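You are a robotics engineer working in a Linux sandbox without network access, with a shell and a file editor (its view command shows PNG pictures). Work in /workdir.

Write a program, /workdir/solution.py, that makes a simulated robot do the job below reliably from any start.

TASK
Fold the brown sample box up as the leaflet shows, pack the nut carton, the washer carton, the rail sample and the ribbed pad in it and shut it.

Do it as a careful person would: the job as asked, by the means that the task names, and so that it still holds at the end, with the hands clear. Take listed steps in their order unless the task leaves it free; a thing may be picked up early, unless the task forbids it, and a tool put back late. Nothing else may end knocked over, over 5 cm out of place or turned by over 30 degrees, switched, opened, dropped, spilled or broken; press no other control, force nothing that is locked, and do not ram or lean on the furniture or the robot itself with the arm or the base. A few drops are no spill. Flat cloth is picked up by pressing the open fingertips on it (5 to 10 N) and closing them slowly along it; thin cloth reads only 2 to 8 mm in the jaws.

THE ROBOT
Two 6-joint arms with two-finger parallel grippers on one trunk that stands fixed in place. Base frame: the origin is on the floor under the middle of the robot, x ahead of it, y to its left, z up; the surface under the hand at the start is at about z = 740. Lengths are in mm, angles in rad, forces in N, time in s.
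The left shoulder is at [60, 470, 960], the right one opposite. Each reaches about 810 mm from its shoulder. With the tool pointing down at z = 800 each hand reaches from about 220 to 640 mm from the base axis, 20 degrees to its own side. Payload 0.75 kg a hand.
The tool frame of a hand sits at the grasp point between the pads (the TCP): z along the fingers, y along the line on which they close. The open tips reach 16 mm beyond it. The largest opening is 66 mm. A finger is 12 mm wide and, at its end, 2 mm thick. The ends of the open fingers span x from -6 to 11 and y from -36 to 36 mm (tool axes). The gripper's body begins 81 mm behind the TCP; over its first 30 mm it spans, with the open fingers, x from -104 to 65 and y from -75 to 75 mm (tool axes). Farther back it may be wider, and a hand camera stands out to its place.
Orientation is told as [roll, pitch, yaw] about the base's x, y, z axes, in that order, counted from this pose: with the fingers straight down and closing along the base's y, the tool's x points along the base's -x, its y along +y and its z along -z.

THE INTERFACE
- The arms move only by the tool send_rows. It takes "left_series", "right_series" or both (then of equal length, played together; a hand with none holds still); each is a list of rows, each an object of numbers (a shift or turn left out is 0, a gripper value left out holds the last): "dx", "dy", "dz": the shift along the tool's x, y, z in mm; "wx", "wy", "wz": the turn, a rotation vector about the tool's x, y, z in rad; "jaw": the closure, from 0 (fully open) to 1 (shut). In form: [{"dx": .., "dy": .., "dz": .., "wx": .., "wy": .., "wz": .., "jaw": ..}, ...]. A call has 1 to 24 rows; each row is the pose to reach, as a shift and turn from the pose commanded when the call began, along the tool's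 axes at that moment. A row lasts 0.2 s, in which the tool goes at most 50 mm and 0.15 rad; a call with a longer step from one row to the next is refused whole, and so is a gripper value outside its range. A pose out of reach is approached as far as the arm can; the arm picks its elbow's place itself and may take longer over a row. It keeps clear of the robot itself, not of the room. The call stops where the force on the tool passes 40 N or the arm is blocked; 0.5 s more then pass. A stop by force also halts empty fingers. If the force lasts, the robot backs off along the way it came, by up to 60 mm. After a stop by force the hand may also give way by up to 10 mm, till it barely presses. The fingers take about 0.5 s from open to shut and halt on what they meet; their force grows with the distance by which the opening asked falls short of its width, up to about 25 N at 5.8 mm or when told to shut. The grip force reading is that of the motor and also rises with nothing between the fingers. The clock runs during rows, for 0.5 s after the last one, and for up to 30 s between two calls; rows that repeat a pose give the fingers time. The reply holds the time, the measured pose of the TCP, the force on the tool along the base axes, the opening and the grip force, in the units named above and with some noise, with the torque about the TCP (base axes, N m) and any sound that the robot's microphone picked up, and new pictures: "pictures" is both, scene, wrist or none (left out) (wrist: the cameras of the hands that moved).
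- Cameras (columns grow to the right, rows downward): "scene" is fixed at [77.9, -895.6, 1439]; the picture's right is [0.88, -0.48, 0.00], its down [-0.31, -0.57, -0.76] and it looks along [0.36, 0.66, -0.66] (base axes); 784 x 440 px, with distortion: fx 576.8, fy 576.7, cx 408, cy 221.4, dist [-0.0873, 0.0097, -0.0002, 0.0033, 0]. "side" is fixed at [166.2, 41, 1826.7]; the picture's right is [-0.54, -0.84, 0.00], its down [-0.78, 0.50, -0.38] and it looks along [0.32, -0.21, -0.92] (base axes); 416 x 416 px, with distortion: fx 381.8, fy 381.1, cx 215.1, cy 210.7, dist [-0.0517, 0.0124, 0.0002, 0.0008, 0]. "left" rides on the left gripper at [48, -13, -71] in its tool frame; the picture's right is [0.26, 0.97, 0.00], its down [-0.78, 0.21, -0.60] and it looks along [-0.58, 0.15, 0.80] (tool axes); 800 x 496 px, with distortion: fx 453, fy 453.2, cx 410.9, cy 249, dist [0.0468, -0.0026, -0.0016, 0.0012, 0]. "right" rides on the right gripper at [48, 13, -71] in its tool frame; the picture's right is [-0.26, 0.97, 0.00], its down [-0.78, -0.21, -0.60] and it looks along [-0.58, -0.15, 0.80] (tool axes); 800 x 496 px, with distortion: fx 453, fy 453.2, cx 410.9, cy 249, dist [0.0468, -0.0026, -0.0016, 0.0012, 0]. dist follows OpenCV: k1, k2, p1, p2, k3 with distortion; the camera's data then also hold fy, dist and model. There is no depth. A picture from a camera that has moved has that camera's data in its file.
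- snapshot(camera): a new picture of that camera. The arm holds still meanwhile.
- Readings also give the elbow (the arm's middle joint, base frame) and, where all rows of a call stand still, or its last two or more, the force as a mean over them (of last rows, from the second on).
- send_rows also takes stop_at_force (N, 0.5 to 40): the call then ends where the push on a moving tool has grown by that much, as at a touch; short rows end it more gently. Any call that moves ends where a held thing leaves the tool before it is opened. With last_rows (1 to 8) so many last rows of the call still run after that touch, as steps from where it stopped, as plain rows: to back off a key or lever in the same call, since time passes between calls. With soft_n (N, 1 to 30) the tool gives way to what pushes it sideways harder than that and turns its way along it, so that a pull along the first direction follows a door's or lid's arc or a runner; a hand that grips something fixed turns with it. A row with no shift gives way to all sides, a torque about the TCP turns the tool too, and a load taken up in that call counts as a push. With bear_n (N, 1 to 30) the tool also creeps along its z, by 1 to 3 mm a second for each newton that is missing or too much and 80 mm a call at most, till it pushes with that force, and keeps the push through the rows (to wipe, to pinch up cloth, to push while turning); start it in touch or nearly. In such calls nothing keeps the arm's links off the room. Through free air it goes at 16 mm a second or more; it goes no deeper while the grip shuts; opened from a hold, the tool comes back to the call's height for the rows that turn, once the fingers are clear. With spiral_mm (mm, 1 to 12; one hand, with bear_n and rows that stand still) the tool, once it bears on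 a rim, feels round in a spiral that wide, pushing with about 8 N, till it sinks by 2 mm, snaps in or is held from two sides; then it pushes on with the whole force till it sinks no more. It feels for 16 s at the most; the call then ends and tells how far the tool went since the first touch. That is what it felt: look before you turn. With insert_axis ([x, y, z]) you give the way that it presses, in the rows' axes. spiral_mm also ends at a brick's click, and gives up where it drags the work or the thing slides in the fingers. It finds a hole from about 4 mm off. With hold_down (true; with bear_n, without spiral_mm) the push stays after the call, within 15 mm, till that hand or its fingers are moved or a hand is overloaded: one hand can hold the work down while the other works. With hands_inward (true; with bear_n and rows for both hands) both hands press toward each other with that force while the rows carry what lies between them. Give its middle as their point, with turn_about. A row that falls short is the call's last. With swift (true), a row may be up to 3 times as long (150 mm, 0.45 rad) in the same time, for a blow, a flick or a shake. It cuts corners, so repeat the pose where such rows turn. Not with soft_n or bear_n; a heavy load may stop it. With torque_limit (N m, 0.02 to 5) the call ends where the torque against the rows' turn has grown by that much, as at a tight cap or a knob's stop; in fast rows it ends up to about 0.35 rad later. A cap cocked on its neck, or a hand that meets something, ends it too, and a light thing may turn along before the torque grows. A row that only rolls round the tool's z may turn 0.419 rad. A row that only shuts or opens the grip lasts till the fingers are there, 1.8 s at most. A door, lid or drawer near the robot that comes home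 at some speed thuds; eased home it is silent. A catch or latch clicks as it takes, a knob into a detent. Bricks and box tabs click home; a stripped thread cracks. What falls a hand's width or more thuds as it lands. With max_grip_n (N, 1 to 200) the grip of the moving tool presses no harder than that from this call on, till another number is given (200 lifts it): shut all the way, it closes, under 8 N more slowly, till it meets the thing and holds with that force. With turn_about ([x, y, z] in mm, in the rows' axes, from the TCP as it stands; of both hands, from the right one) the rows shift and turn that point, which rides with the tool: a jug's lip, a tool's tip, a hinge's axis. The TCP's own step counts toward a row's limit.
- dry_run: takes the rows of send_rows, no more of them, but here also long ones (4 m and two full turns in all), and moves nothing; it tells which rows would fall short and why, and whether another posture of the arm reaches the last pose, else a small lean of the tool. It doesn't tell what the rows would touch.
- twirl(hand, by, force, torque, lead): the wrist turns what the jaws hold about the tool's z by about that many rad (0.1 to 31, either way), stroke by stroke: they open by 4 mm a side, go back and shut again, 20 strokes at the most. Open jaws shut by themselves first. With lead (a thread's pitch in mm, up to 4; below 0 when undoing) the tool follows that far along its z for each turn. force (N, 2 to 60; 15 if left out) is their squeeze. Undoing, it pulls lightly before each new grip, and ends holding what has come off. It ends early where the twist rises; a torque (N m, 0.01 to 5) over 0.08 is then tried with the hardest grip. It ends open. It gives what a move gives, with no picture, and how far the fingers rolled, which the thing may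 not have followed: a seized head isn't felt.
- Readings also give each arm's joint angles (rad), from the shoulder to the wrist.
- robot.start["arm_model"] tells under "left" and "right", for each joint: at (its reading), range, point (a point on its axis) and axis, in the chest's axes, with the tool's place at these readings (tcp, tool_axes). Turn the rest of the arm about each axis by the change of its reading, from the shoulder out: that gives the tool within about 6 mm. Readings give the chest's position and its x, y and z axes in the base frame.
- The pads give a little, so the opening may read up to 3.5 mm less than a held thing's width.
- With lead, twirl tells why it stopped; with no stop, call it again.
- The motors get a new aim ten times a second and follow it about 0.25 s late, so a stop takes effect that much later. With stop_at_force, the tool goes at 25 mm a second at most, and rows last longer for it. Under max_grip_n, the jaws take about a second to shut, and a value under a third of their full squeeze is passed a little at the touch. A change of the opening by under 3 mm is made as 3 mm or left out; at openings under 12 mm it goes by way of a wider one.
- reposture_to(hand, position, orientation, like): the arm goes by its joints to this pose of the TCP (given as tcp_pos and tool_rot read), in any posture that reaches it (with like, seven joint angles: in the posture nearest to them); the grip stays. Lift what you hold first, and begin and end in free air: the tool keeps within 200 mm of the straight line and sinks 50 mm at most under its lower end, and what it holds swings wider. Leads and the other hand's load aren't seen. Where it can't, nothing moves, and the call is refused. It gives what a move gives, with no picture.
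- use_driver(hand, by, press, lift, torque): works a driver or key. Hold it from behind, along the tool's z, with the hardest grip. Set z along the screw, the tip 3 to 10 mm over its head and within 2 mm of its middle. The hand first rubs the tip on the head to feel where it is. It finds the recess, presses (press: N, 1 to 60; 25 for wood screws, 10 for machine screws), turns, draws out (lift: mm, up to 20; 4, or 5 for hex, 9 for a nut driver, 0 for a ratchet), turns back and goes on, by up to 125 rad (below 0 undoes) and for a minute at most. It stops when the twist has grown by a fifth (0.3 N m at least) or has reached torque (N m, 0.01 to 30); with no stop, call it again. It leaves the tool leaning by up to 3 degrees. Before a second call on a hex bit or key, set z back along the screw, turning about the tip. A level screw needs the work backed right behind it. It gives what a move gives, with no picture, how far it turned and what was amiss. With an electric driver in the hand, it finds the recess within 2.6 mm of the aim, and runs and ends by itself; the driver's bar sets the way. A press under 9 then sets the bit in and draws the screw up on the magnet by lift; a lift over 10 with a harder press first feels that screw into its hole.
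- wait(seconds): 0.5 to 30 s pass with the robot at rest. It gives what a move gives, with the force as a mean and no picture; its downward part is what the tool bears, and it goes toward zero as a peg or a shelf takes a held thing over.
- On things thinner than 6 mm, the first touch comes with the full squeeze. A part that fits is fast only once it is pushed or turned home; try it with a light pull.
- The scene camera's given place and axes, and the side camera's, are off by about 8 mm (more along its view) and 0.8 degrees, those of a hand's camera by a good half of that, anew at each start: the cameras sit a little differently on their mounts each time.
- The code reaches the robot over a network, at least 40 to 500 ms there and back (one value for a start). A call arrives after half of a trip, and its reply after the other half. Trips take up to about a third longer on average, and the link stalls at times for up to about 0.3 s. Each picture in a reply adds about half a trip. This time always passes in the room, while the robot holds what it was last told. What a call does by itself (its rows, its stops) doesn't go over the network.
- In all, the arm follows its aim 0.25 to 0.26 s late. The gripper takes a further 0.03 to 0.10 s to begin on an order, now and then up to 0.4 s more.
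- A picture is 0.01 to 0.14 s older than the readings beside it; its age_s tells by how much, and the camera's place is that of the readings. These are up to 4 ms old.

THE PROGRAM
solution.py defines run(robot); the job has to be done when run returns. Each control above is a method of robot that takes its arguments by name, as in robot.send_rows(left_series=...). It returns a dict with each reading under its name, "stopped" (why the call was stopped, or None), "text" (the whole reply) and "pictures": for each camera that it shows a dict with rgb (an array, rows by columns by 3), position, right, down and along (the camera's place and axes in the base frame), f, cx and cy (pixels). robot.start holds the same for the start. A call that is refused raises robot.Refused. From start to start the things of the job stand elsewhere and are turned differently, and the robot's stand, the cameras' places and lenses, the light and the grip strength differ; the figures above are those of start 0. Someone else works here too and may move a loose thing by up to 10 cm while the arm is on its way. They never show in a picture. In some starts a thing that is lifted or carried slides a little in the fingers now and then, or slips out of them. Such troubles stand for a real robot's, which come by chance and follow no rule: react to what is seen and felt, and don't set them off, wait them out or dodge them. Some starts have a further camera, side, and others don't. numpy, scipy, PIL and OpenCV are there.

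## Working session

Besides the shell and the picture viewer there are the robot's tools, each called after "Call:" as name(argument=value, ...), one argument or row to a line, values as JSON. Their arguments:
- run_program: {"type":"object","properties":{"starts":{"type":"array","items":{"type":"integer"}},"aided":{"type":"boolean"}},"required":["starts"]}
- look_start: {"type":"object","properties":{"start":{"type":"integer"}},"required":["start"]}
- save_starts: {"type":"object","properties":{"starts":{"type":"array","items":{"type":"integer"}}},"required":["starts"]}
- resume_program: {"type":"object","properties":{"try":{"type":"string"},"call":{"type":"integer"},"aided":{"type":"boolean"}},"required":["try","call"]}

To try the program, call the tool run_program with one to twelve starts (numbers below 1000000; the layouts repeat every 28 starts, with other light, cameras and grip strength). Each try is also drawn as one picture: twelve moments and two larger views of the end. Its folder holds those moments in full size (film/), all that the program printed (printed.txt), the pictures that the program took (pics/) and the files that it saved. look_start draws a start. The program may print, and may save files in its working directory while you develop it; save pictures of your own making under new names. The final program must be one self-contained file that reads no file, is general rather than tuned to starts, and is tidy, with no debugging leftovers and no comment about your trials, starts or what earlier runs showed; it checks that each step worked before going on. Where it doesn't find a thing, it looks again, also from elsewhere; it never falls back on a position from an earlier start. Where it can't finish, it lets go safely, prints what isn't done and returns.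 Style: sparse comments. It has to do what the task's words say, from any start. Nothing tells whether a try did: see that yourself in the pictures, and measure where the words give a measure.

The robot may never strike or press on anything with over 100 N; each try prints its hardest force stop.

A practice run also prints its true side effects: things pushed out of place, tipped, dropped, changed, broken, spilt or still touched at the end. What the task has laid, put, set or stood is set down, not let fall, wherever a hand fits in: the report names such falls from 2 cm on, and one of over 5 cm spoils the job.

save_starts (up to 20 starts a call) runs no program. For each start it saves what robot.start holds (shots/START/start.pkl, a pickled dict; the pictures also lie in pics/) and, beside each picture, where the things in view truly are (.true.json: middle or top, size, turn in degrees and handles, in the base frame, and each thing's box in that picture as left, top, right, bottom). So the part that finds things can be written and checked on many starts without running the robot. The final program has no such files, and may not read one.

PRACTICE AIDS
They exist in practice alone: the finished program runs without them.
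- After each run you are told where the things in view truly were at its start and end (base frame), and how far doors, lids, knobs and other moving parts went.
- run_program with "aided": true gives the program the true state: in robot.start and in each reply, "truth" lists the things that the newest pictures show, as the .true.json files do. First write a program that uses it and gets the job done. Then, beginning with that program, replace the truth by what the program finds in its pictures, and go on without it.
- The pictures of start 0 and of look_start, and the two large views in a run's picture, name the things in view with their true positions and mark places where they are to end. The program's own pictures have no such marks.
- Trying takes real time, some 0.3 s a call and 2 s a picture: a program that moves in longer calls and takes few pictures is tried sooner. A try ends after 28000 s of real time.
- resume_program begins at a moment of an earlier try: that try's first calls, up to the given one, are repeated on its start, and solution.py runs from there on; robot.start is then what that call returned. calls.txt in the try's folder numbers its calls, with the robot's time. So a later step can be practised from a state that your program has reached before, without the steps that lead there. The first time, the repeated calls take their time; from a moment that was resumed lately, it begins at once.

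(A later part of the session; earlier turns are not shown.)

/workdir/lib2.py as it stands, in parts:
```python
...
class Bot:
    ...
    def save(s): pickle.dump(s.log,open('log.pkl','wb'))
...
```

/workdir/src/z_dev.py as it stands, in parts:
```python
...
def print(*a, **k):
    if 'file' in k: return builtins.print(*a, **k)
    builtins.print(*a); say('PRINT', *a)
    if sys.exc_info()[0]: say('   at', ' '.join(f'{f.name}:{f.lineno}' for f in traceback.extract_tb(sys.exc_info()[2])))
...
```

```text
truly, at the end (base frame, mm): brown sample box middle [419.0, -39.0, 741.0], turned -9.0 degrees; nut carton middle [467.0, -30.0, 752.0], turned -95.0 degrees; brown sample box inside top [420.0, -38.0, 743.0], turned -9.0 degrees; washer carton middle [379.0, -3.0, 752.0], turned -100.0 degrees; rail sample middle [422.0, -24.0, 753.0], turned -98.0 degrees; ribbed pad middle [370.0, -71.0, 752.0], turned 171.0 degrees; brown sample box wall top middle [408.0, -112.0, 790.0], turned to 82.3 degrees (shut 90.0, open 0.0); brown sample box front wall middle [407.0, -115.0, 766.0], turned to 89.5 degrees (shut 90.0, open 0.0); brown sample box inner wall middle [408.0, -109.0, 767.0], turned to 97.7 degrees (shut 90.0, open 0.0); brown sample box lid flap middle [409.0, -104.0, 765.0], turned to 84.7 degrees (shut 90.0, open 0.0); brown sample box left front ear middle [341.0, -102.0, 766.0], turned to 89.6 degrees (shut 90.0, open 0.0); brown sample box right front ear middle [474.0, -123.0, 766.0], turned to 89.6 degrees (shut 90.0, open 0.0); brown sample box back wall middle [431.0, 37.0, 766.0], turned to 88.0 degrees (shut 90.0, open 0.0); brown sample box lid middle [420.0, -33.0, 787.0], turned to 94.1 degrees (shut 90.0, open 0.0); brown sample box right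 back ear middle [499.0, 22.0, 766.0], turned to 90.2 degrees (shut 90.0, open 0.0); brown sample box left back ear middle [362.0, 44.0, 766.0], turned to 89.4 degrees (shut 90.0, open 0.0)
truly, parts that move: brown sample box left front ear turns from 90 (shut) to 0 (open) degrees: -0 at the start, -27.5 to 152.6 on the way, 89.6 at the end; brown sample box left side turns from 90 (shut) to 0 (open) degrees: 0 at the start, 0 to 146 on the way, 89.4 at the end; brown sample box lid flap turns from 90 (shut) to 0 (open) degrees: 0 at the start, 0 to 114.9 on the way, 84.7 at the end; brown sample box lid turns from 90 (shut) to 0 (open) degrees: 0 at the start, -0.2 to 94.1 on the way, 94.1 at the end; brown sample box left lid wing turns from 90 (shut) to 0 (open) degrees: 0 at the start, 0 to 166.1 on the way, 98.7 at the end; brown sample box front wall turns from 90 (shut) to 0 (open) degrees: -0 at the start, -0 to 90.9 on the way, 89.5 at the end; brown sample box wall top turns from 90 (shut) to 0 (open) degrees: -0 at the start, -0.1 to 98.4 on the way, 82.3 at the end; brown sample box inner wall turns from 90 (shut) to 0 (open) degrees: 0 at the start, 0 to 109.1 on the way, 97.7 at the end
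slide the flat box within reach: stopped in row 4 (right hand): the held thing left the tool; the commanded pose is now the measured one
The box is folded, packed and shut.

start 254: the program ran to its end; ended at 1043 s after 438 calls; force stops 0; side effects: none; picture: runs/082_start254/film.png
truly, at the start (base frame, mm): brown sample box middle [441.0, -92.0, 741.0], turned 28.0 degrees; nut carton middle [297.0, 236.0, 749.0], turned -78.0 degrees; brown sample box inside top [440.0, -91.0, 743.0], turned 28.0 degrees; washer carton middle [601.0, 251.0, 749.0], turned 160.0 degrees; rail sample middle [302.0, -297.0, 750.0], turned 138.0 degrees; ribbed pad middle [562.0, -405.0, 749.0], turned -59.0 degrees; brown sample box left front ear middle [383.0, -239.0, 741.0], turned to -0.0 degrees (shut 90.0, open 0.0); brown sample box left side middle [334.0, -149.0, 741.0], turned to 0.0 degrees (shut 90.0, open 0.0); brown sample box left lid wing middle [249.0, 31.0, 741.0], turned to 0.0 degrees (shut 90.0, open 0.0); brown sample box front wall middle [488.0, -181.0, 741.0], turned to -0.0 degrees (shut 90.0, open 0.0); brown sample box lid middle [348.0, 81.0, 741.0], turned to 0.0 degrees (shut 90.0, open 0.0); brown sample box lid flap middle [305.0, 161.0, 741.0], turned to 0.0 degrees (shut 90.0, open 0.0); brown sample box wall top middle [501.0, -205.0, 741.0], turned to -0.0 degrees (shut 90.0, open 0.0); brown sample box left back ear middle [287.0, -61.0, 741.0], turned to 0.0 degrees (shut 90.0, open 0.0); brown sample box inner wall middle [514.0, -229.0, 741.0], turned to 0.0 degrees (shut 90.0, open 0.0); brown sample box back wall middle [393.0, -3.0, 741.0], turned to -0.0 degrees (shut 90.0, open 0.0)
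truly, at the end (base frame, mm): brown sample box middle [419.0, -50.0, 741.0], turned -7.0 degrees; nut carton middle [467.0, -38.0, 752.0], turned -95.0 degrees; brown sample box inside top [420.0, -49.0, 743.0], turned -7.0 degrees; washer carton middle [378.0, -14.0, 752.0], turned 83.0 degrees; rail sample middle [424.0, -35.0, 753.0], turned -97.0 degrees; ribbed pad middle [372.0, -83.0, 752.0], turned -8.0 degrees; brown sample box wall top middle [410.0, -123.0, 790.0], turned to 81.8 degrees (shut 90.0, open 0.0); brown sample box front wall middle [410.0, -126.0, 766.0], turned to 89.6 degrees (shut 90.0, open 0.0); brown sample box inner wall middle [411.0, -120.0, 767.0], turned to 98.7 degrees (shut 90.0, open 0.0); brown sample box lid flap middle [411.0, -115.0, 765.0], turned to 83.5 degrees (shut 90.0, open 0.0); brown sample box left front ear middle [343.0, -114.0, 766.0], turned to 89.6 degrees (shut 90.0, open 0.0); brown sample box right front ear middle [477.0, -132.0, 766.0], turned to 89.6 degrees (shut 90.0, open 0.0); brown sample box back wall middle [429.0, 27.0, 766.0], turned to 87.5 degrees (shut 90.0, open 0.0); brown sample box lid middle [420.0, -43.0, 787.0], turned to 94.6 degrees (shut 90.0, open 0.0); brown sample box left back ear middle [360.0, 31.0, 766.0], turned to 89.4 degrees (shut 90.0, open 0.0); brown sample box right back ear middle [498.0, 14.0, 766.0], turned to 89.4 degrees (shut 90.0, open 0.0)
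truly, parts that move: brown sample box left front ear turns from 90 (shut) to 0 (open) degrees: -0 at the start, -28.8 to 154.1 on the way, 89.6 at the end; brown sample box left side turns from 90 (shut) to 0 (open) degrees: 0 at the start, 0 to 146.9 on the way, 89.8 at the end; brown sample box left lid wing turns from 90 (shut) to 0 (open) degrees: 0 at the start, 0 to 157.5 on the way, 92.8 at the end; brown sample box front wall turns from 90 (shut) to 0 (open) degrees: -0 at the start, -0 to 90.9 on the way, 89.6 at the end; brown sample box lid turns from 90 (shut) to 0 (open) degrees: 0 at the start, -0.2 to 94.6 on the way, 94.6 at the end; brown sample box lid flap turns from 90 (shut) to 0 (open) degrees: 0 at the start, 0 to 108.6 on the way, 83.5 at the end; brown sample box wall top turns from 90 (shut) to 0 (open) degrees: -0 at the start, -0.1 to 98.4 on the way, 81.8 at the end; brown sample box left back ear turns from 90 (shut) to 0 (open) degrees: 0 at the start, -28.7 to 148 on the way, 89.4 at the end
slide the flat box within reach: stopped in row 1 (left hand): the held thing left the tool; the commanded pose is now the measured one
The box is folded, packed and shut.

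start 255: the program ran to its end; ended at 1052 s after 392 calls; force stops 0; side effects: none; picture: runs/082_start255/film.png
truly, at the start (base frame, mm): brown sample box middle [390.0, -62.0, 741.0], turned 6.0 degrees; nut carton middle [319.0, 375.0, 749.0], turned 110.0 degrees; brown sample box inside top [389.0, -60.0, 743.0], turned 6.0 degrees; washer carton middle [584.0, 323.0, 749.0], turned -28.0 degrees; rail sample middle [486.0, -370.0, 750.0], turned 75.0 degrees; ribbed pad middle [588.0, -308.0, 749.0], turned -89.0 degrees; brown sample box lid middle [369.0, 133.0, 741.0], turned to 0.0 degrees (shut 90.0, open 0.0); brown sample box left lid wing middle [259.0, 125.0, 741.0], turned to 0.0 degrees (shut 90.0, open 0.0); brown sample box back wall middle [379.0, 38.0, 741.0], turned to -0.0 degrees (shut 90.0, open 0.0); brown sample box lid flap middle [359.0, 224.0, 741.0], turned to 0.0 degrees (shut 90.0, open 0.0); brown sample box left back ear middle [259.0, 25.0, 741.0], turned to 0.0 degrees (shut 90.0, open 0.0); brown sample box right lid wing middle [478.0, 148.0, 741.0], turned to 0.0 degrees (shut 90.0, open 0.0); brown sample box right back ear middle [499.0, 51.0, 741.0], turned to 0.0 degrees (shut 90.0, open 0.0); brown sample box left front ear middle [281.0, -177.0, 741.0], turned to -0.0 degrees (shut 90.0, open 0.0); brown sample box left side middle [270.0, -75.0, 741.0], turned to 0.0 degrees (shut 90.0, open 0.0); brown sample box front wall middle [400.0, -162.0, 741.0], turned to -0.0 degrees (shut 90.0, open 0.0)
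truly, at the end (base frame, mm): brown sample box middle [404.0, -49.0, 741.0], turned -8.0 degrees; nut carton middle [456.0, -41.0, 752.0], turned 85.0 degrees; brown sample box inside top [404.0, -47.0, 743.0], turned -8.0 degrees; washer carton middle [367.0, -12.0, 752.0], turned -99.0 degrees; rail sample middle [412.0, -33.0, 753.0], turned 82.0 degrees; ribbed pad middle [355.0, -76.0, 752.0], turned -9.0 degrees; brown sample box wall top middle [394.0, -121.0, 790.0], turned to 79.9 degrees (shut 90.0, open 0.0); brown sample box front wall middle [393.0, -125.0, 766.0], turned to 89.5 degrees (shut 90.0, open 0.0); brown sample box inner wall middle [394.0, -118.0, 767.0], turned to 99.2 degrees (shut 90.0, open 0.0); brown sample box lid flap middle [395.0, -113.0, 765.0], turned to 86.0 degrees (shut 90.0, open 0.0); brown sample box left front ear middle [327.0, -111.0, 766.0], turned to 89.6 degrees (shut 90.0, open 0.0); brown sample box right front ear middle [460.0, -131.0, 766.0], turned to 89.6 degrees (shut 90.0, open 0.0); brown sample box back wall middle [415.0, 28.0, 766.0], turned to 88.1 degrees (shut 90.0, open 0.0); brown sample box lid middle [405.0, -42.0, 787.0], turned to 93.8 degrees (shut 90.0, open 0.0); brown sample box right back ear middle [484.0, 14.0, 766.0], turned to 90.2 degrees (shut 90.0, open 0.0); brown sample box left back ear middle [346.0, 34.0, 766.0], turned to 89.4 degrees (shut 90.0, open 0.0)
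truly, parts that move: brown sample box lid turns from 90 (shut) to 0 (open) degrees: 0 at the start, -0.2 to 93.8 on the way, 93.8 at the end; brown sample box left lid wing turns from 90 (shut) to 0 (open) degrees: 0 at the start, 0 to 160.5 on the way, 95.3 at the end; brown sample box back wall turns from 90 (shut) to 0 (open) degrees: -0 at the start, -0.2 to 90.5 on the way, 88.1 at the end; brown sample box lid flap turns from 90 (shut) to 0 (open) degrees: 0 at the start, 0 to 115.8 on the way, 86 at the end; brown sample box left back ear turns from 90 (shut) to 0 (open) degrees: 0 at the start, -27.9 to 147.8 on the way, 89.4 at the end; brown sample box right lid wing turns from 90 (shut) to 0 (open) degrees: 0 at the start, 0 to 159.9 on the way, 94.9 at the end; brown sample box right back ear turns from 90 (shut) to 0 (open) degrees: 0 at the start, -17.8 to 154.6 on the way, 90.2 at the end; brown sample box left front ear turns from 90 (shut) to 0 (open) degrees: -0 at the start, -27.9 to 150 on the way, 89.6 at the end
The box is folded, packed and shut.

start 256: the program ran to its end; ended at 899 s after 395 calls; force stops 0; side effects: none; picture: runs/082_start256/film.png
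truly, at the start (base frame, mm): brown sample box middle [463.0, -226.0, 741.0], turned 14.0 degrees; nut carton middle [635.0, 306.0, 749.0], turned -64.0 degrees; brown sample box inside top [463.0, -225.0, 743.0], turned 14.0 degrees; washer carton middle [329.0, 159.0, 749.0], turned 161.0 degrees; rail sample middle [354.0, -466.0, 750.0], turned -6.0 degrees; ribbed pad middle [532.0, -494.0, 749.0], turned 24.0 degrees; brown sample box left front ear middle [372.0, -356.0, 741.0], turned to -0.0 degrees (shut 90.0, open 0.0); brown sample box left side middle [347.0, -256.0, 741.0], turned to 0.0 degrees (shut 90.0, open 0.0); brown sample box lid flap middle [392.0, 52.0, 741.0], turned to 0.0 degrees (shut 90.0, open 0.0); brown sample box lid middle [414.0, -36.0, 741.0], turned to 0.0 degrees (shut 90.0, open 0.0); brown sample box left lid wing middle [307.0, -61.0, 741.0], turned to 0.0 degrees (shut 90.0, open 0.0); brown sample box front wall middle [489.0, -324.0, 741.0], turned to -0.0 degrees (shut 90.0, open 0.0); brown sample box wall top middle [496.0, -350.0, 741.0], turned to -0.0 degrees (shut 90.0, open 0.0); brown sample box inner wall middle [502.0, -376.0, 741.0], turned to 0.0 degrees (shut 90.0, open 0.0); brown sample box left back ear middle [322.0, -159.0, 741.0], turned to 0.0 degrees (shut 90.0, open 0.0); brown sample box back wall middle [438.0, -129.0, 741.0], turned to -0.0 degrees (shut 90.0, open 0.0)
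truly, at the end (base frame, mm): brown sample box middle [409.0, -41.0, 741.0], turned -9.0 degrees; nut carton middle [460.0, -33.0, 752.0], turned -96.0 degrees; brown sample box inside top [409.0, -39.0, 743.0], turned -9.0 degrees; washer carton middle [371.0, -5.0, 752.0], turned 81.0 degrees; rail sample middle [417.0, -22.0, 753.0], turned 81.0 degrees; brown sample box wall top middle [397.0, -113.0, 790.0], turned to 81.4 degrees (shut 90.0, open 0.0); brown sample box front wall middle [396.0, -116.0, 766.0], turned to 89.5 degrees (shut 90.0, open 0.0); brown sample box inner wall middle [397.0, -109.0, 767.0], turned to 97.6 degrees (shut 90.0, open 0.0); brown sample box lid flap middle [398.0, -105.0, 763.0], turned to 84.6 degrees (shut 90.0, open 0.0); brown sample box left front ear middle [330.0, -102.0, 766.0], turned to 89.6 degrees (shut 90.0, open 0.0); brown sample box right front ear middle [463.0, -124.0, 766.0], turned to 89.6 degrees (shut 90.0, open 0.0); brown sample box back wall middle [421.0, 36.0, 766.0], turned to 87.6 degrees (shut 90.0, open 0.0); brown sample box lid middle [410.0, -34.0, 786.0], turned to 95.1 degrees (shut 90.0, open 0.0); locking pin middle [418.0, 405.0, 755.0], turned -90.0 degrees; post cap middle [520.0, 395.0, 750.0], turned -90.0 degrees; brown sample box left back ear middle [352.0, 43.0, 766.0], turned to 89.4 degrees (shut 90.0, open 0.0)
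truly, parts that move: brown sample box left front ear turns from 90 (shut) to 0 (open) degrees: -0 at the start, -27.9 to 151.6 on the way, 89.6 at the end; brown sample box left side turns from 90 (shut) to 0 (open) degrees: 0 at the start, 0 to 146.6 on the way, 89.7 at the end; brown sample box lid flap turns from 90 (shut) to 0 (open) degrees: 0 at the start, 0 to 114.6 on the way, 84.6 at the end; brown sample box lid turns from 90 (shut) to 0 (open) degrees: 0 at the start, -0.2 to 95.1 on the way, 95.1 at the end; brown sample box left lid wing turns from 90 (shut) to 0 (open) degrees: 0 at the start, 0 to 160.3 on the way, 94.6 at the end; brown sample box front wall turns from 90 (shut) to 0 (open) degrees: -0 at the start, -0 to 90.8 on the way, 89.5 at the end; brown sample box wall top turns from 90 (shut) to 0 (open) degrees: -0 at the start, -0 to 99.3 on the way, 81.4 at the end; brown sample box inner wall turns from 90 (shut) to 0 (open) degrees: 0 at the start, 0 to 109.6 on the way, 97.6 at the end
The box is folded, packed and shut.

start 257: the program ran to its end; ended at 1034 s after 411 calls; force stops 0; side effects: none; picture: runs/082_start257/film.png
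truly, at the start (base frame, mm): brown sample box middle [362.0, -121.0, 741.0], turned 9.0 degrees; nut carton middle [423.0, 237.0, 749.0], turned 84.0 degrees; brown sample box inside top [362.0, -119.0, 743.0], turned 9.0 degrees; washer carton middle [543.0, 234.0, 749.0], turned 1.0 degrees; rail sample middle [424.0, -364.0, 750.0], turned -153.0 degrees; ribbed pad middle [515.0, -359.0, 749.0], turned -169.0 degrees; brown sample box inner wall middle [386.0, -274.0, 741.0], turned to 0.0 degrees (shut 90.0, open 0.0); brown sample box wall top middle [382.0, -247.0, 741.0], turned to -0.0 degrees (shut 90.0, open 0.0); brown sample box front wall middle [378.0, -220.0, 741.0], turned to -0.0 degrees (shut 90.0, open 0.0); brown sample box lid middle [331.0, 73.0, 741.0], turned to 0.0 degrees (shut 90.0, open 0.0); brown sample box left lid wing middle [222.0, 59.0, 741.0], turned to 0.0 degrees (shut 90.0, open 0.0); brown sample box left front ear middle [259.0, -241.0, 741.0], turned to -0.0 degrees (shut 90.0, open 0.0); brown sample box lid flap middle [317.0, 163.0, 741.0], turned to 0.0 degrees (shut 90.0, open 0.0); brown sample box right front ear middle [497.0, -203.0, 741.0], turned to -0.0 degrees (shut 90.0, open 0.0); brown sample box back wall middle [346.0, -21.0, 741.0], turned to -0.0 degrees (shut 90.0, open 0.0); brown sample box left back ear middle [227.0, -41.0, 741.0], turned to 0.0 degrees (shut 90.0, open 0.0)
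truly, at the end (base frame, mm): brown sample box middle [401.0, -51.0, 741.0], turned -8.0 degrees; nut carton middle [453.0, -40.0, 752.0], turned 84.0 degrees; washer carton middle [365.0, -12.0, 752.0], turned -98.0 degrees; rail sample middle [410.0, -29.0, 753.0], turned -97.0 degrees; ribbed pad middle [355.0, -79.0, 752.0], turned -98.0 degrees; brown sample box wall top middle [391.0, -123.0, 790.0], turned to 80.7 degrees (shut 90.0, open 0.0); brown sample box front wall middle [391.0, -127.0, 766.0], turned to 89.5 degrees (shut 90.0, open 0.0); brown sample box inner wall middle [392.0, -120.0, 767.0], turned to 98.3 degrees (shut 90.0, open 0.0); brown sample box lid flap middle [392.0, -115.0, 765.0], turned to 85.3 degrees (shut 90.0, open 0.0); brown sample box left front ear middle [324.0, -114.0, 766.0], turned to 89.6 degrees (shut 90.0, open 0.0); brown sample box right front ear middle [458.0, -133.0, 766.0], turned to 89.6 degrees (shut 90.0, open 0.0); brown sample box back wall middle [412.0, 26.0, 766.0], turned to 87.5 degrees (shut 90.0, open 0.0); brown sample box lid middle [402.0, -44.0, 787.0], turned to 94.4 degrees (shut 90.0, open 0.0); brown sample box left back ear middle [343.0, 32.0, 766.0], turned to 89.4 degrees (shut 90.0, open 0.0); brown sample box left lid wing middle [312.0, -33.0, 769.0], turned to 93.8 degrees (shut 90.0, open 0.0); brown sample box left side middle [306.0, -37.0, 766.0], turned to 89.7 degrees (shut 90.0, open 0.0)
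truly, parts that move: brown sample box inner wall turns from 90 (shut) to 0 (open) degrees: 0 at the start, 0 to 109.5 on the way, 98.3 at the end; brown sample box wall top turns from 90 (shut) to 0 (open) degrees: -0 at the start, -0.1 to 98.3 on the way, 80.7 at the end; brown sample box front wall turns from 90 (shut) to 0 (open) degrees: -0 at the start, -0 to 90.7 on the way, 89.5 at the end; brown sample box lid turns from 90 (shut) to 0 (open) degrees: 0 at the start, -0.3 to 94.4 on the way, 94.4 at the end; brown sample box left lid wing turns from 90 (shut) to 0 (open) degrees: 0 at the start, 0 to 158 on the way, 93.8 at the end; brown sample box left front ear turns from 90 (shut) to 0 (open) degrees: -0 at the start, -27.9 to 151.5 on the way, 89.6 at the end; brown sample box lid flap turns from 90 (shut) to 0 (open) degrees: 0 at the start, 0 to 114.6 on the way, 85.3 at the end; brown sample box right front ear turns from 90 (shut) to 0 (open) degrees: -0 at the start, -17.6 to 145.2 on the way, 89.6 at the end
The box is folded, packed and shut.

start 271: the program ran to its end; ended at 1001 s after 418 calls; force stops 0; side effects: none; picture: runs/082_start271/film.png
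truly, at the start (base frame, mm): brown sample box middle [380.0, -118.0, 741.0], turned 159.0 degrees; nut carton middle [382.0, 148.0, 749.0], turned 35.0 degrees; brown sample box inside top [380.0, -119.0, 743.0], turned 159.0 degrees; washer carton middle [324.0, 278.0, 749.0], turned -137.0 degrees; rail sample middle [537.0, -373.0, 750.0], turned -65.0 degrees; ribbed pad middle [436.0, -452.0, 749.0], turned 69.0 degrees; brown sample box left lid wing middle [413.0, -343.0, 741.0], turned to 0.0 degrees (shut 90.0, open 0.0); brown sample box right front ear middle [304.0, 21.0, 741.0], turned to -0.0 degrees (shut 90.0, open 0.0); brown sample box inner wall middle [435.0, 27.0, 741.0], turned to 0.0 degrees (shut 90.0, open 0.0); brown sample box wall top middle [426.0, 2.0, 741.0], turned to -0.0 degrees (shut 90.0, open 0.0); brown sample box left back ear middle [458.0, -254.0, 741.0], turned to 0.0 degrees (shut 90.0, open 0.0); brown sample box front wall middle [416.0, -24.0, 741.0], turned to -0.0 degrees (shut 90.0, open 0.0); brown sample box lid middle [311.0, -301.0, 741.0], turned to 0.0 degrees (shut 90.0, open 0.0); brown sample box lid flap middle [279.0, -387.0, 741.0], turned to 0.0 degrees (shut 90.0, open 0.0); brown sample box right side middle [267.0, -75.0, 741.0], turned to 0.0 degrees (shut 90.0, open 0.0); brown sample box back wall middle [345.0, -212.0, 741.0], turned to -0.0 degrees (shut 90.0, open 0.0)
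truly, at the end (base frame, mm): brown sample box middle [394.0, 43.0, 741.0], turned -171.0 degrees; nut carton middle [439.0, 61.0, 752.0], turned -82.0 degrees; brown sample box inside top [395.0, 41.0, 743.0], turned -171.0 degrees; washer carton middle [347.0, 64.0, 752.0], turned 96.0 degrees; rail sample middle [393.0, 57.0, 753.0], turned 97.0 degrees; ribbed pad middle [357.0, -9.0, 752.0], turned 99.0 degrees; brown sample box wall top middle [383.0, 115.0, 790.0], turned to 81.3 degrees (shut 90.0, open 0.0); brown sample box front wall middle [383.0, 119.0, 766.0], turned to 89.5 degrees (shut 90.0, open 0.0); brown sample box inner wall middle [384.0, 112.0, 767.0], turned to 98.0 degrees (shut 90.0, open 0.0); brown sample box lid flap middle [385.0, 107.0, 765.0], turned to 84.9 degrees (shut 90.0, open 0.0); brown sample box right front ear middle [317.0, 105.0, 766.0], turned to 89.6 degrees (shut 90.0, open 0.0); brown sample box left front ear middle [450.0, 125.0, 766.0], turned to 89.6 degrees (shut 90.0, open 0.0); brown sample box back wall middle [406.0, -34.0, 766.0], turned to 87.5 degrees (shut 90.0, open 0.0); brown sample box lid middle [396.0, 36.0, 787.0], turned to 94.5 degrees (shut 90.0, open 0.0); brown sample box right back ear middle [337.0, -40.0, 766.0], turned to 89.4 degrees (shut 90.0, open 0.0); brown sample box left back ear middle [474.0, -20.0, 766.0], turned to 89.4 degrees (shut 90.0, open 0.0)
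truly, parts that move: brown sample box left lid wing turns from 90 (shut) to 0 (open) degrees: 0 at the start, 0 to 161.6 on the way, 95.4 at the end; brown sample box right front ear turns from 90 (shut) to 0 (open) degrees: -0 at the start, -27.9 to 151.7 on the way, 89.6 at the end; brown sample box inner wall turns from 90 (shut) to 0 (open) degrees: 0 at the start, 0 to 109.9 on the way, 98 at the end; brown sample box wall top turns from 90 (shut) to 0 (open) degrees: -0 at the start, -0.1 to 98.4 on the way, 81.3 at the end; brown sample box left back ear turns from 90 (shut) to 0 (open) degrees: 0 at the start, -21.1 to 150.9 on the way, 89.4 at the end; brown sample box front wall turns from 90 (shut) to 0 (open) degrees: -0 at the start, -0 to 90.8 on the way, 89.5 at the end; brown sample box lid turns from 90 (shut) to 0 (open) degrees: 0 at the start, -0.1 to 94.5 on the way, 94.5 at the end; brown sample box lid flap turns from 90 (shut) to 0 (open) degrees: 0 at the start, 0 to 117.4 on the way, 84.9 at the end
The box is folded, packed and shut.

start 272: the program ran to its end; ended at 1020 s after 434 calls; force stops 0; side effects: none; picture: runs/082_start272/film.png
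truly, at the start (base frame, mm): brown sample box middle [396.0, -31.0, 741.0], turned 9.0 degrees; nut carton middle [701.0, 294.0, 749.0], turned -84.0 degrees; brown sample box inside top [395.0, -29.0, 743.0], turned 9.0 degrees; washer carton middle [557.0, 275.0, 749.0], turned -82.0 degrees; rail sample middle [384.0, -423.0, 750.0], turned -176.0 degrees; ribbed pad middle [555.0, -273.0, 749.0], turned 51.0 degrees; brown sample box wall top middle [415.0, -157.0, 741.0], turned to -0.0 degrees (shut 90.0, open 0.0); brown sample box inner wall middle [419.0, -184.0, 741.0], turned to 0.0 degrees (shut 90.0, open 0.0); brown sample box front wall middle [411.0, -130.0, 741.0], turned to -0.0 degrees (shut 90.0, open 0.0); brown sample box left front ear middle [292.0, -150.0, 741.0], turned to -0.0 degrees (shut 90.0, open 0.0); brown sample box back wall middle [380.0, 69.0, 741.0], turned to -0.0 degrees (shut 90.0, open 0.0); brown sample box lid middle [366.0, 163.0, 741.0], turned to 0.0 degrees (shut 90.0, open 0.0); brown sample box left lid wing middle [256.0, 150.0, 741.0], turned to 0.0 degrees (shut 90.0, open 0.0); brown sample box left back ear middle [261.0, 50.0, 741.0], turned to 0.0 degrees (shut 90.0, open 0.0); brown sample box left side middle [276.0, -49.0, 741.0], turned to 0.0 degrees (shut 90.0, open 0.0); brown sample box right front ear middle [530.0, -114.0, 741.0], turned to -0.0 degrees (shut 90.0, open 0.0)
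truly, at the end (base frame, mm): brown sample box middle [412.0, -50.0, 741.0], turned -8.0 degrees; nut carton middle [466.0, -40.0, 752.0], turned -96.0 degrees; brown sample box inside top [412.0, -48.0, 743.0], turned -8.0 degrees; washer carton middle [373.0, -13.0, 752.0], turned -99.0 degrees; rail sample middle [416.0, -31.0, 753.0], turned -98.0 degrees; ribbed pad middle [361.0, -77.0, 752.0], turned 81.0 degrees; brown sample box wall top middle [401.0, -123.0, 790.0], turned to 81.1 degrees (shut 90.0, open 0.0); brown sample box front wall middle [400.0, -126.0, 766.0], turned to 89.5 degrees (shut 90.0, open 0.0); brown sample box inner wall middle [401.0, -119.0, 767.0], turned to 98.0 degrees (shut 90.0, open 0.0); brown sample box lid flap middle [402.0, -115.0, 765.0], turned to 85.9 degrees (shut 90.0, open 0.0); brown sample box left front ear middle [334.0, -113.0, 766.0], turned to 89.6 degrees (shut 90.0, open 0.0); brown sample box right front ear middle [468.0, -132.0, 766.0], turned to 89.6 degrees (shut 90.0, open 0.0); brown sample box back wall middle [423.0, 27.0, 766.0], turned to 88.1 degrees (shut 90.0, open 0.0); brown sample box lid middle [413.0, -43.0, 787.0], turned to 93.9 degrees (shut 90.0, open 0.0); brown sample box left back ear middle [353.0, 33.0, 766.0], turned to 89.4 degrees (shut 90.0, open 0.0); brown sample box right back ear middle [491.0, 12.0, 766.0], turned to 90.4 degrees (shut 90.0, open 0.0)
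truly, parts that move: brown sample box wall top turns from 90 (shut) to 0 (open) degrees: -0 at the start, -0.1 to 98.3 on the way, 81.1 at the end; brown sample box inner wall turns from 90 (shut) to 0 (open) degrees: 0 at the start, -0.4 to 109.8 on the way, 98 at the end; brown sample box front wall turns from 90 (shut) to 0 (open) degrees: -0 at the start, -0 to 90.8 on the way, 89.5 at the end; brown sample box left front ear turns from 90 (shut) to 0 (open) degrees: -0 at the start, -27.9 to 151.7 on the way, 89.6 at the end; brown sample box back wall turns from 90 (shut) to 0 (open) degrees: -0 at the start, -0.2 to 90.5 on the way, 88.1 at the end; brown sample box lid turns from 90 (shut) to 0 (open) degrees: 0 at the start, -0.2 to 93.9 on the way, 93.9 at the end; brown sample box left lid wing turns from 90 (shut) to 0 (open) degrees: 0 at the start, 0 to 157 on the way, 92.9 at the end; brown sample box left back ear turns from 90 (shut) to 0 (open) degrees: 0 at the start, -27.9 to 146.8 on the way, 89.4 at the end
The box is folded, packed and shut.
```

```bash
cd /workdir; cat src/[a-y]_*.py | cmp - solution.py && echo "solution.py = clean build"; for d in runs/082_*; do echo "== $d: $(cat $d/printed.txt | tr '\n' '|')"; done; ls runs/082_start248 runs/082_start248/film; ls runs/082_start248/pics | tail -8; tail -3 runs/082_start248/calls.txt
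```

```text
solution.py = clean build
== runs/082_start248: The box is folded, packed and shut.|
== runs/082_start249: The box is folded, packed and shut.|
== runs/082_start250: The box is folded, packed and shut.|
== runs/082_start251: pack the washer carton: stopped in row 4 (left hand): the held thing left the tool; the commanded pose is now the measured one|The box is folded, packed and shut.|
== runs/082_start252: The box is folded, packed and shut.|
== runs/082_start253: slide the flat box within reach: stopped in row 4 (right hand): the held thing left the tool; the commanded pose is now the measured one|The box is folded, packed and shut.|
== runs/082_start254: slide the flat box within reach: stopped in row 1 (left hand): the held thing left the tool; the commanded pose is now the measured one|The box is folded, packed and shut.|
== runs/082_start255: The box is folded, packed and shut.|
== runs/082_start256: The box is folded, packed and shut.|
== runs/082_start257: The box is folded, packed and shut.|
== runs/082_start271: The box is folded, packed and shut.|
== runs/082_start272: The box is folded, packed and shut.|
runs/082_start248:
calls.txt
film
film.png
pics
printed.txt
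solution.py

runs/082_start248/film:
00_0s.png
01_43s.png
02_78s.png
03_100s.png
04_146s.png
05_206s.png
06_308s.png
07_429s.png
08_600s.png
09_703s.png
10_825s.png
11_951s.png
424_right.json
424_right.png
438_right.json
438_right.png
440_right.json
440_right.png
466_right.json
466_right.png
410 947.2 s send_rows
411 950.9 s send_rows
412 951.1 s snapshot
```

View /workdir/runs/082_start248/film.png

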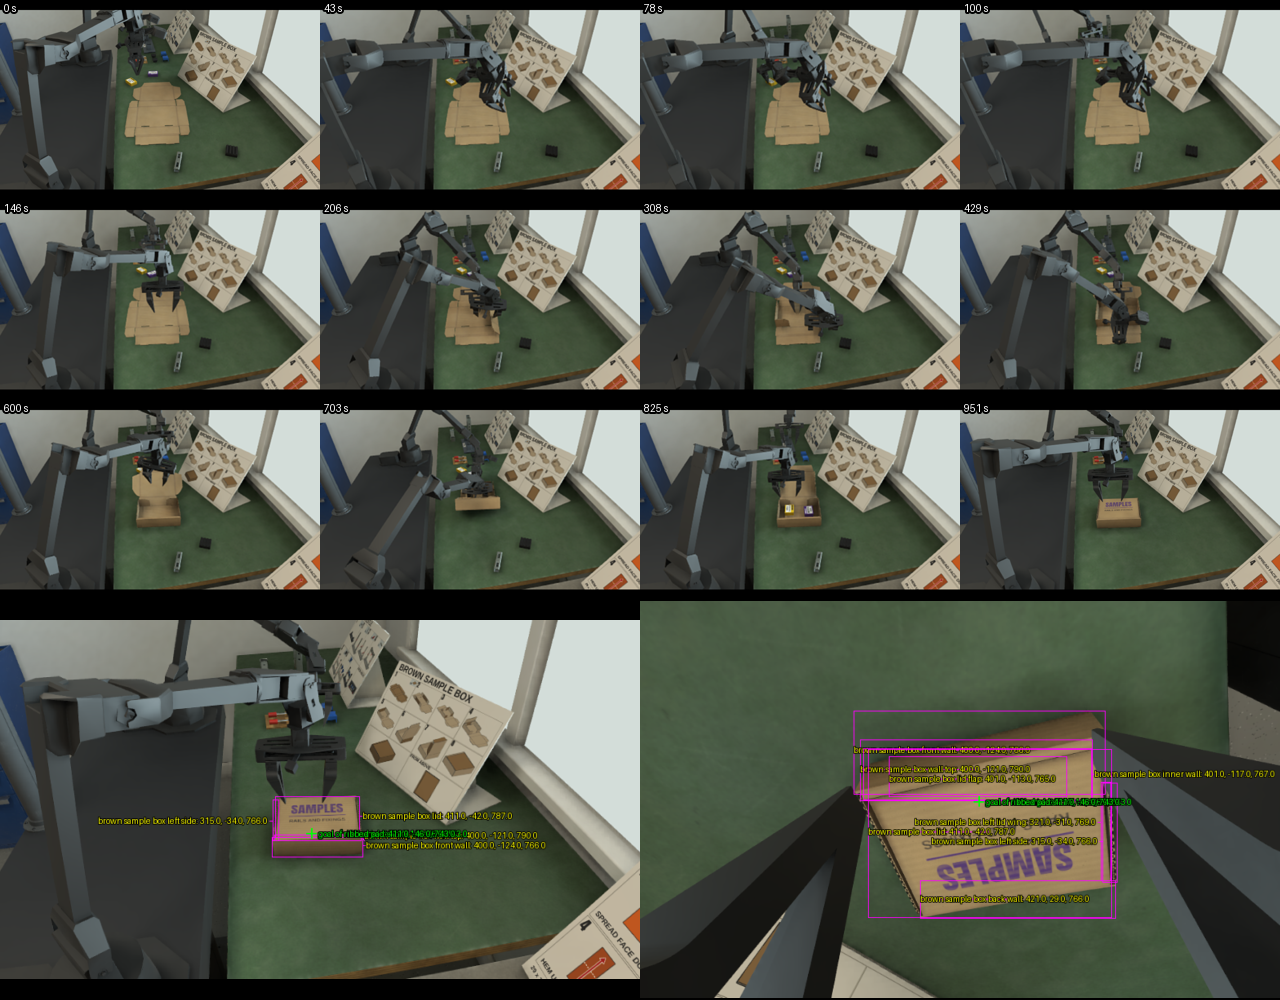

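```bash
cd /workdir; ls runs/082_start248/pics | grep -v json | tail -6; python3 - <<'E'
import glob, os
from PIL import Image, ImageDraw
runs = sorted(glob.glob('runs/082_start*'))
for part in range(2):
    sheet = Image.new('RGB', (1600, 3*250+0), 'black')
    for k, d in enumerate(runs[6*part:6*part+6]):
        pics = sorted(p for p in glob.glob(d + '/pics/*') if not p.endswith('.json'))
        if not pics:
            print('no pics', d); continue
        for j, p in enumerate((pics[-3], pics[-1])):
            im = Image.open(p).convert('RGB').resize((400, 248))
            ImageDraw.Draw(im).text((4, 4), d[-3:] + ' ' + os.path.basename(p), fill='yellow')
            sheet.paste(im, ((k % 2) * 800 + j * 400, (k // 2) * 250))
    sheet.save(f'v/check082_{part}.png')
E
```

```text
419_right.png
422_right.png
424_right.png
438_right.png
440_right.png
466_right.png
```

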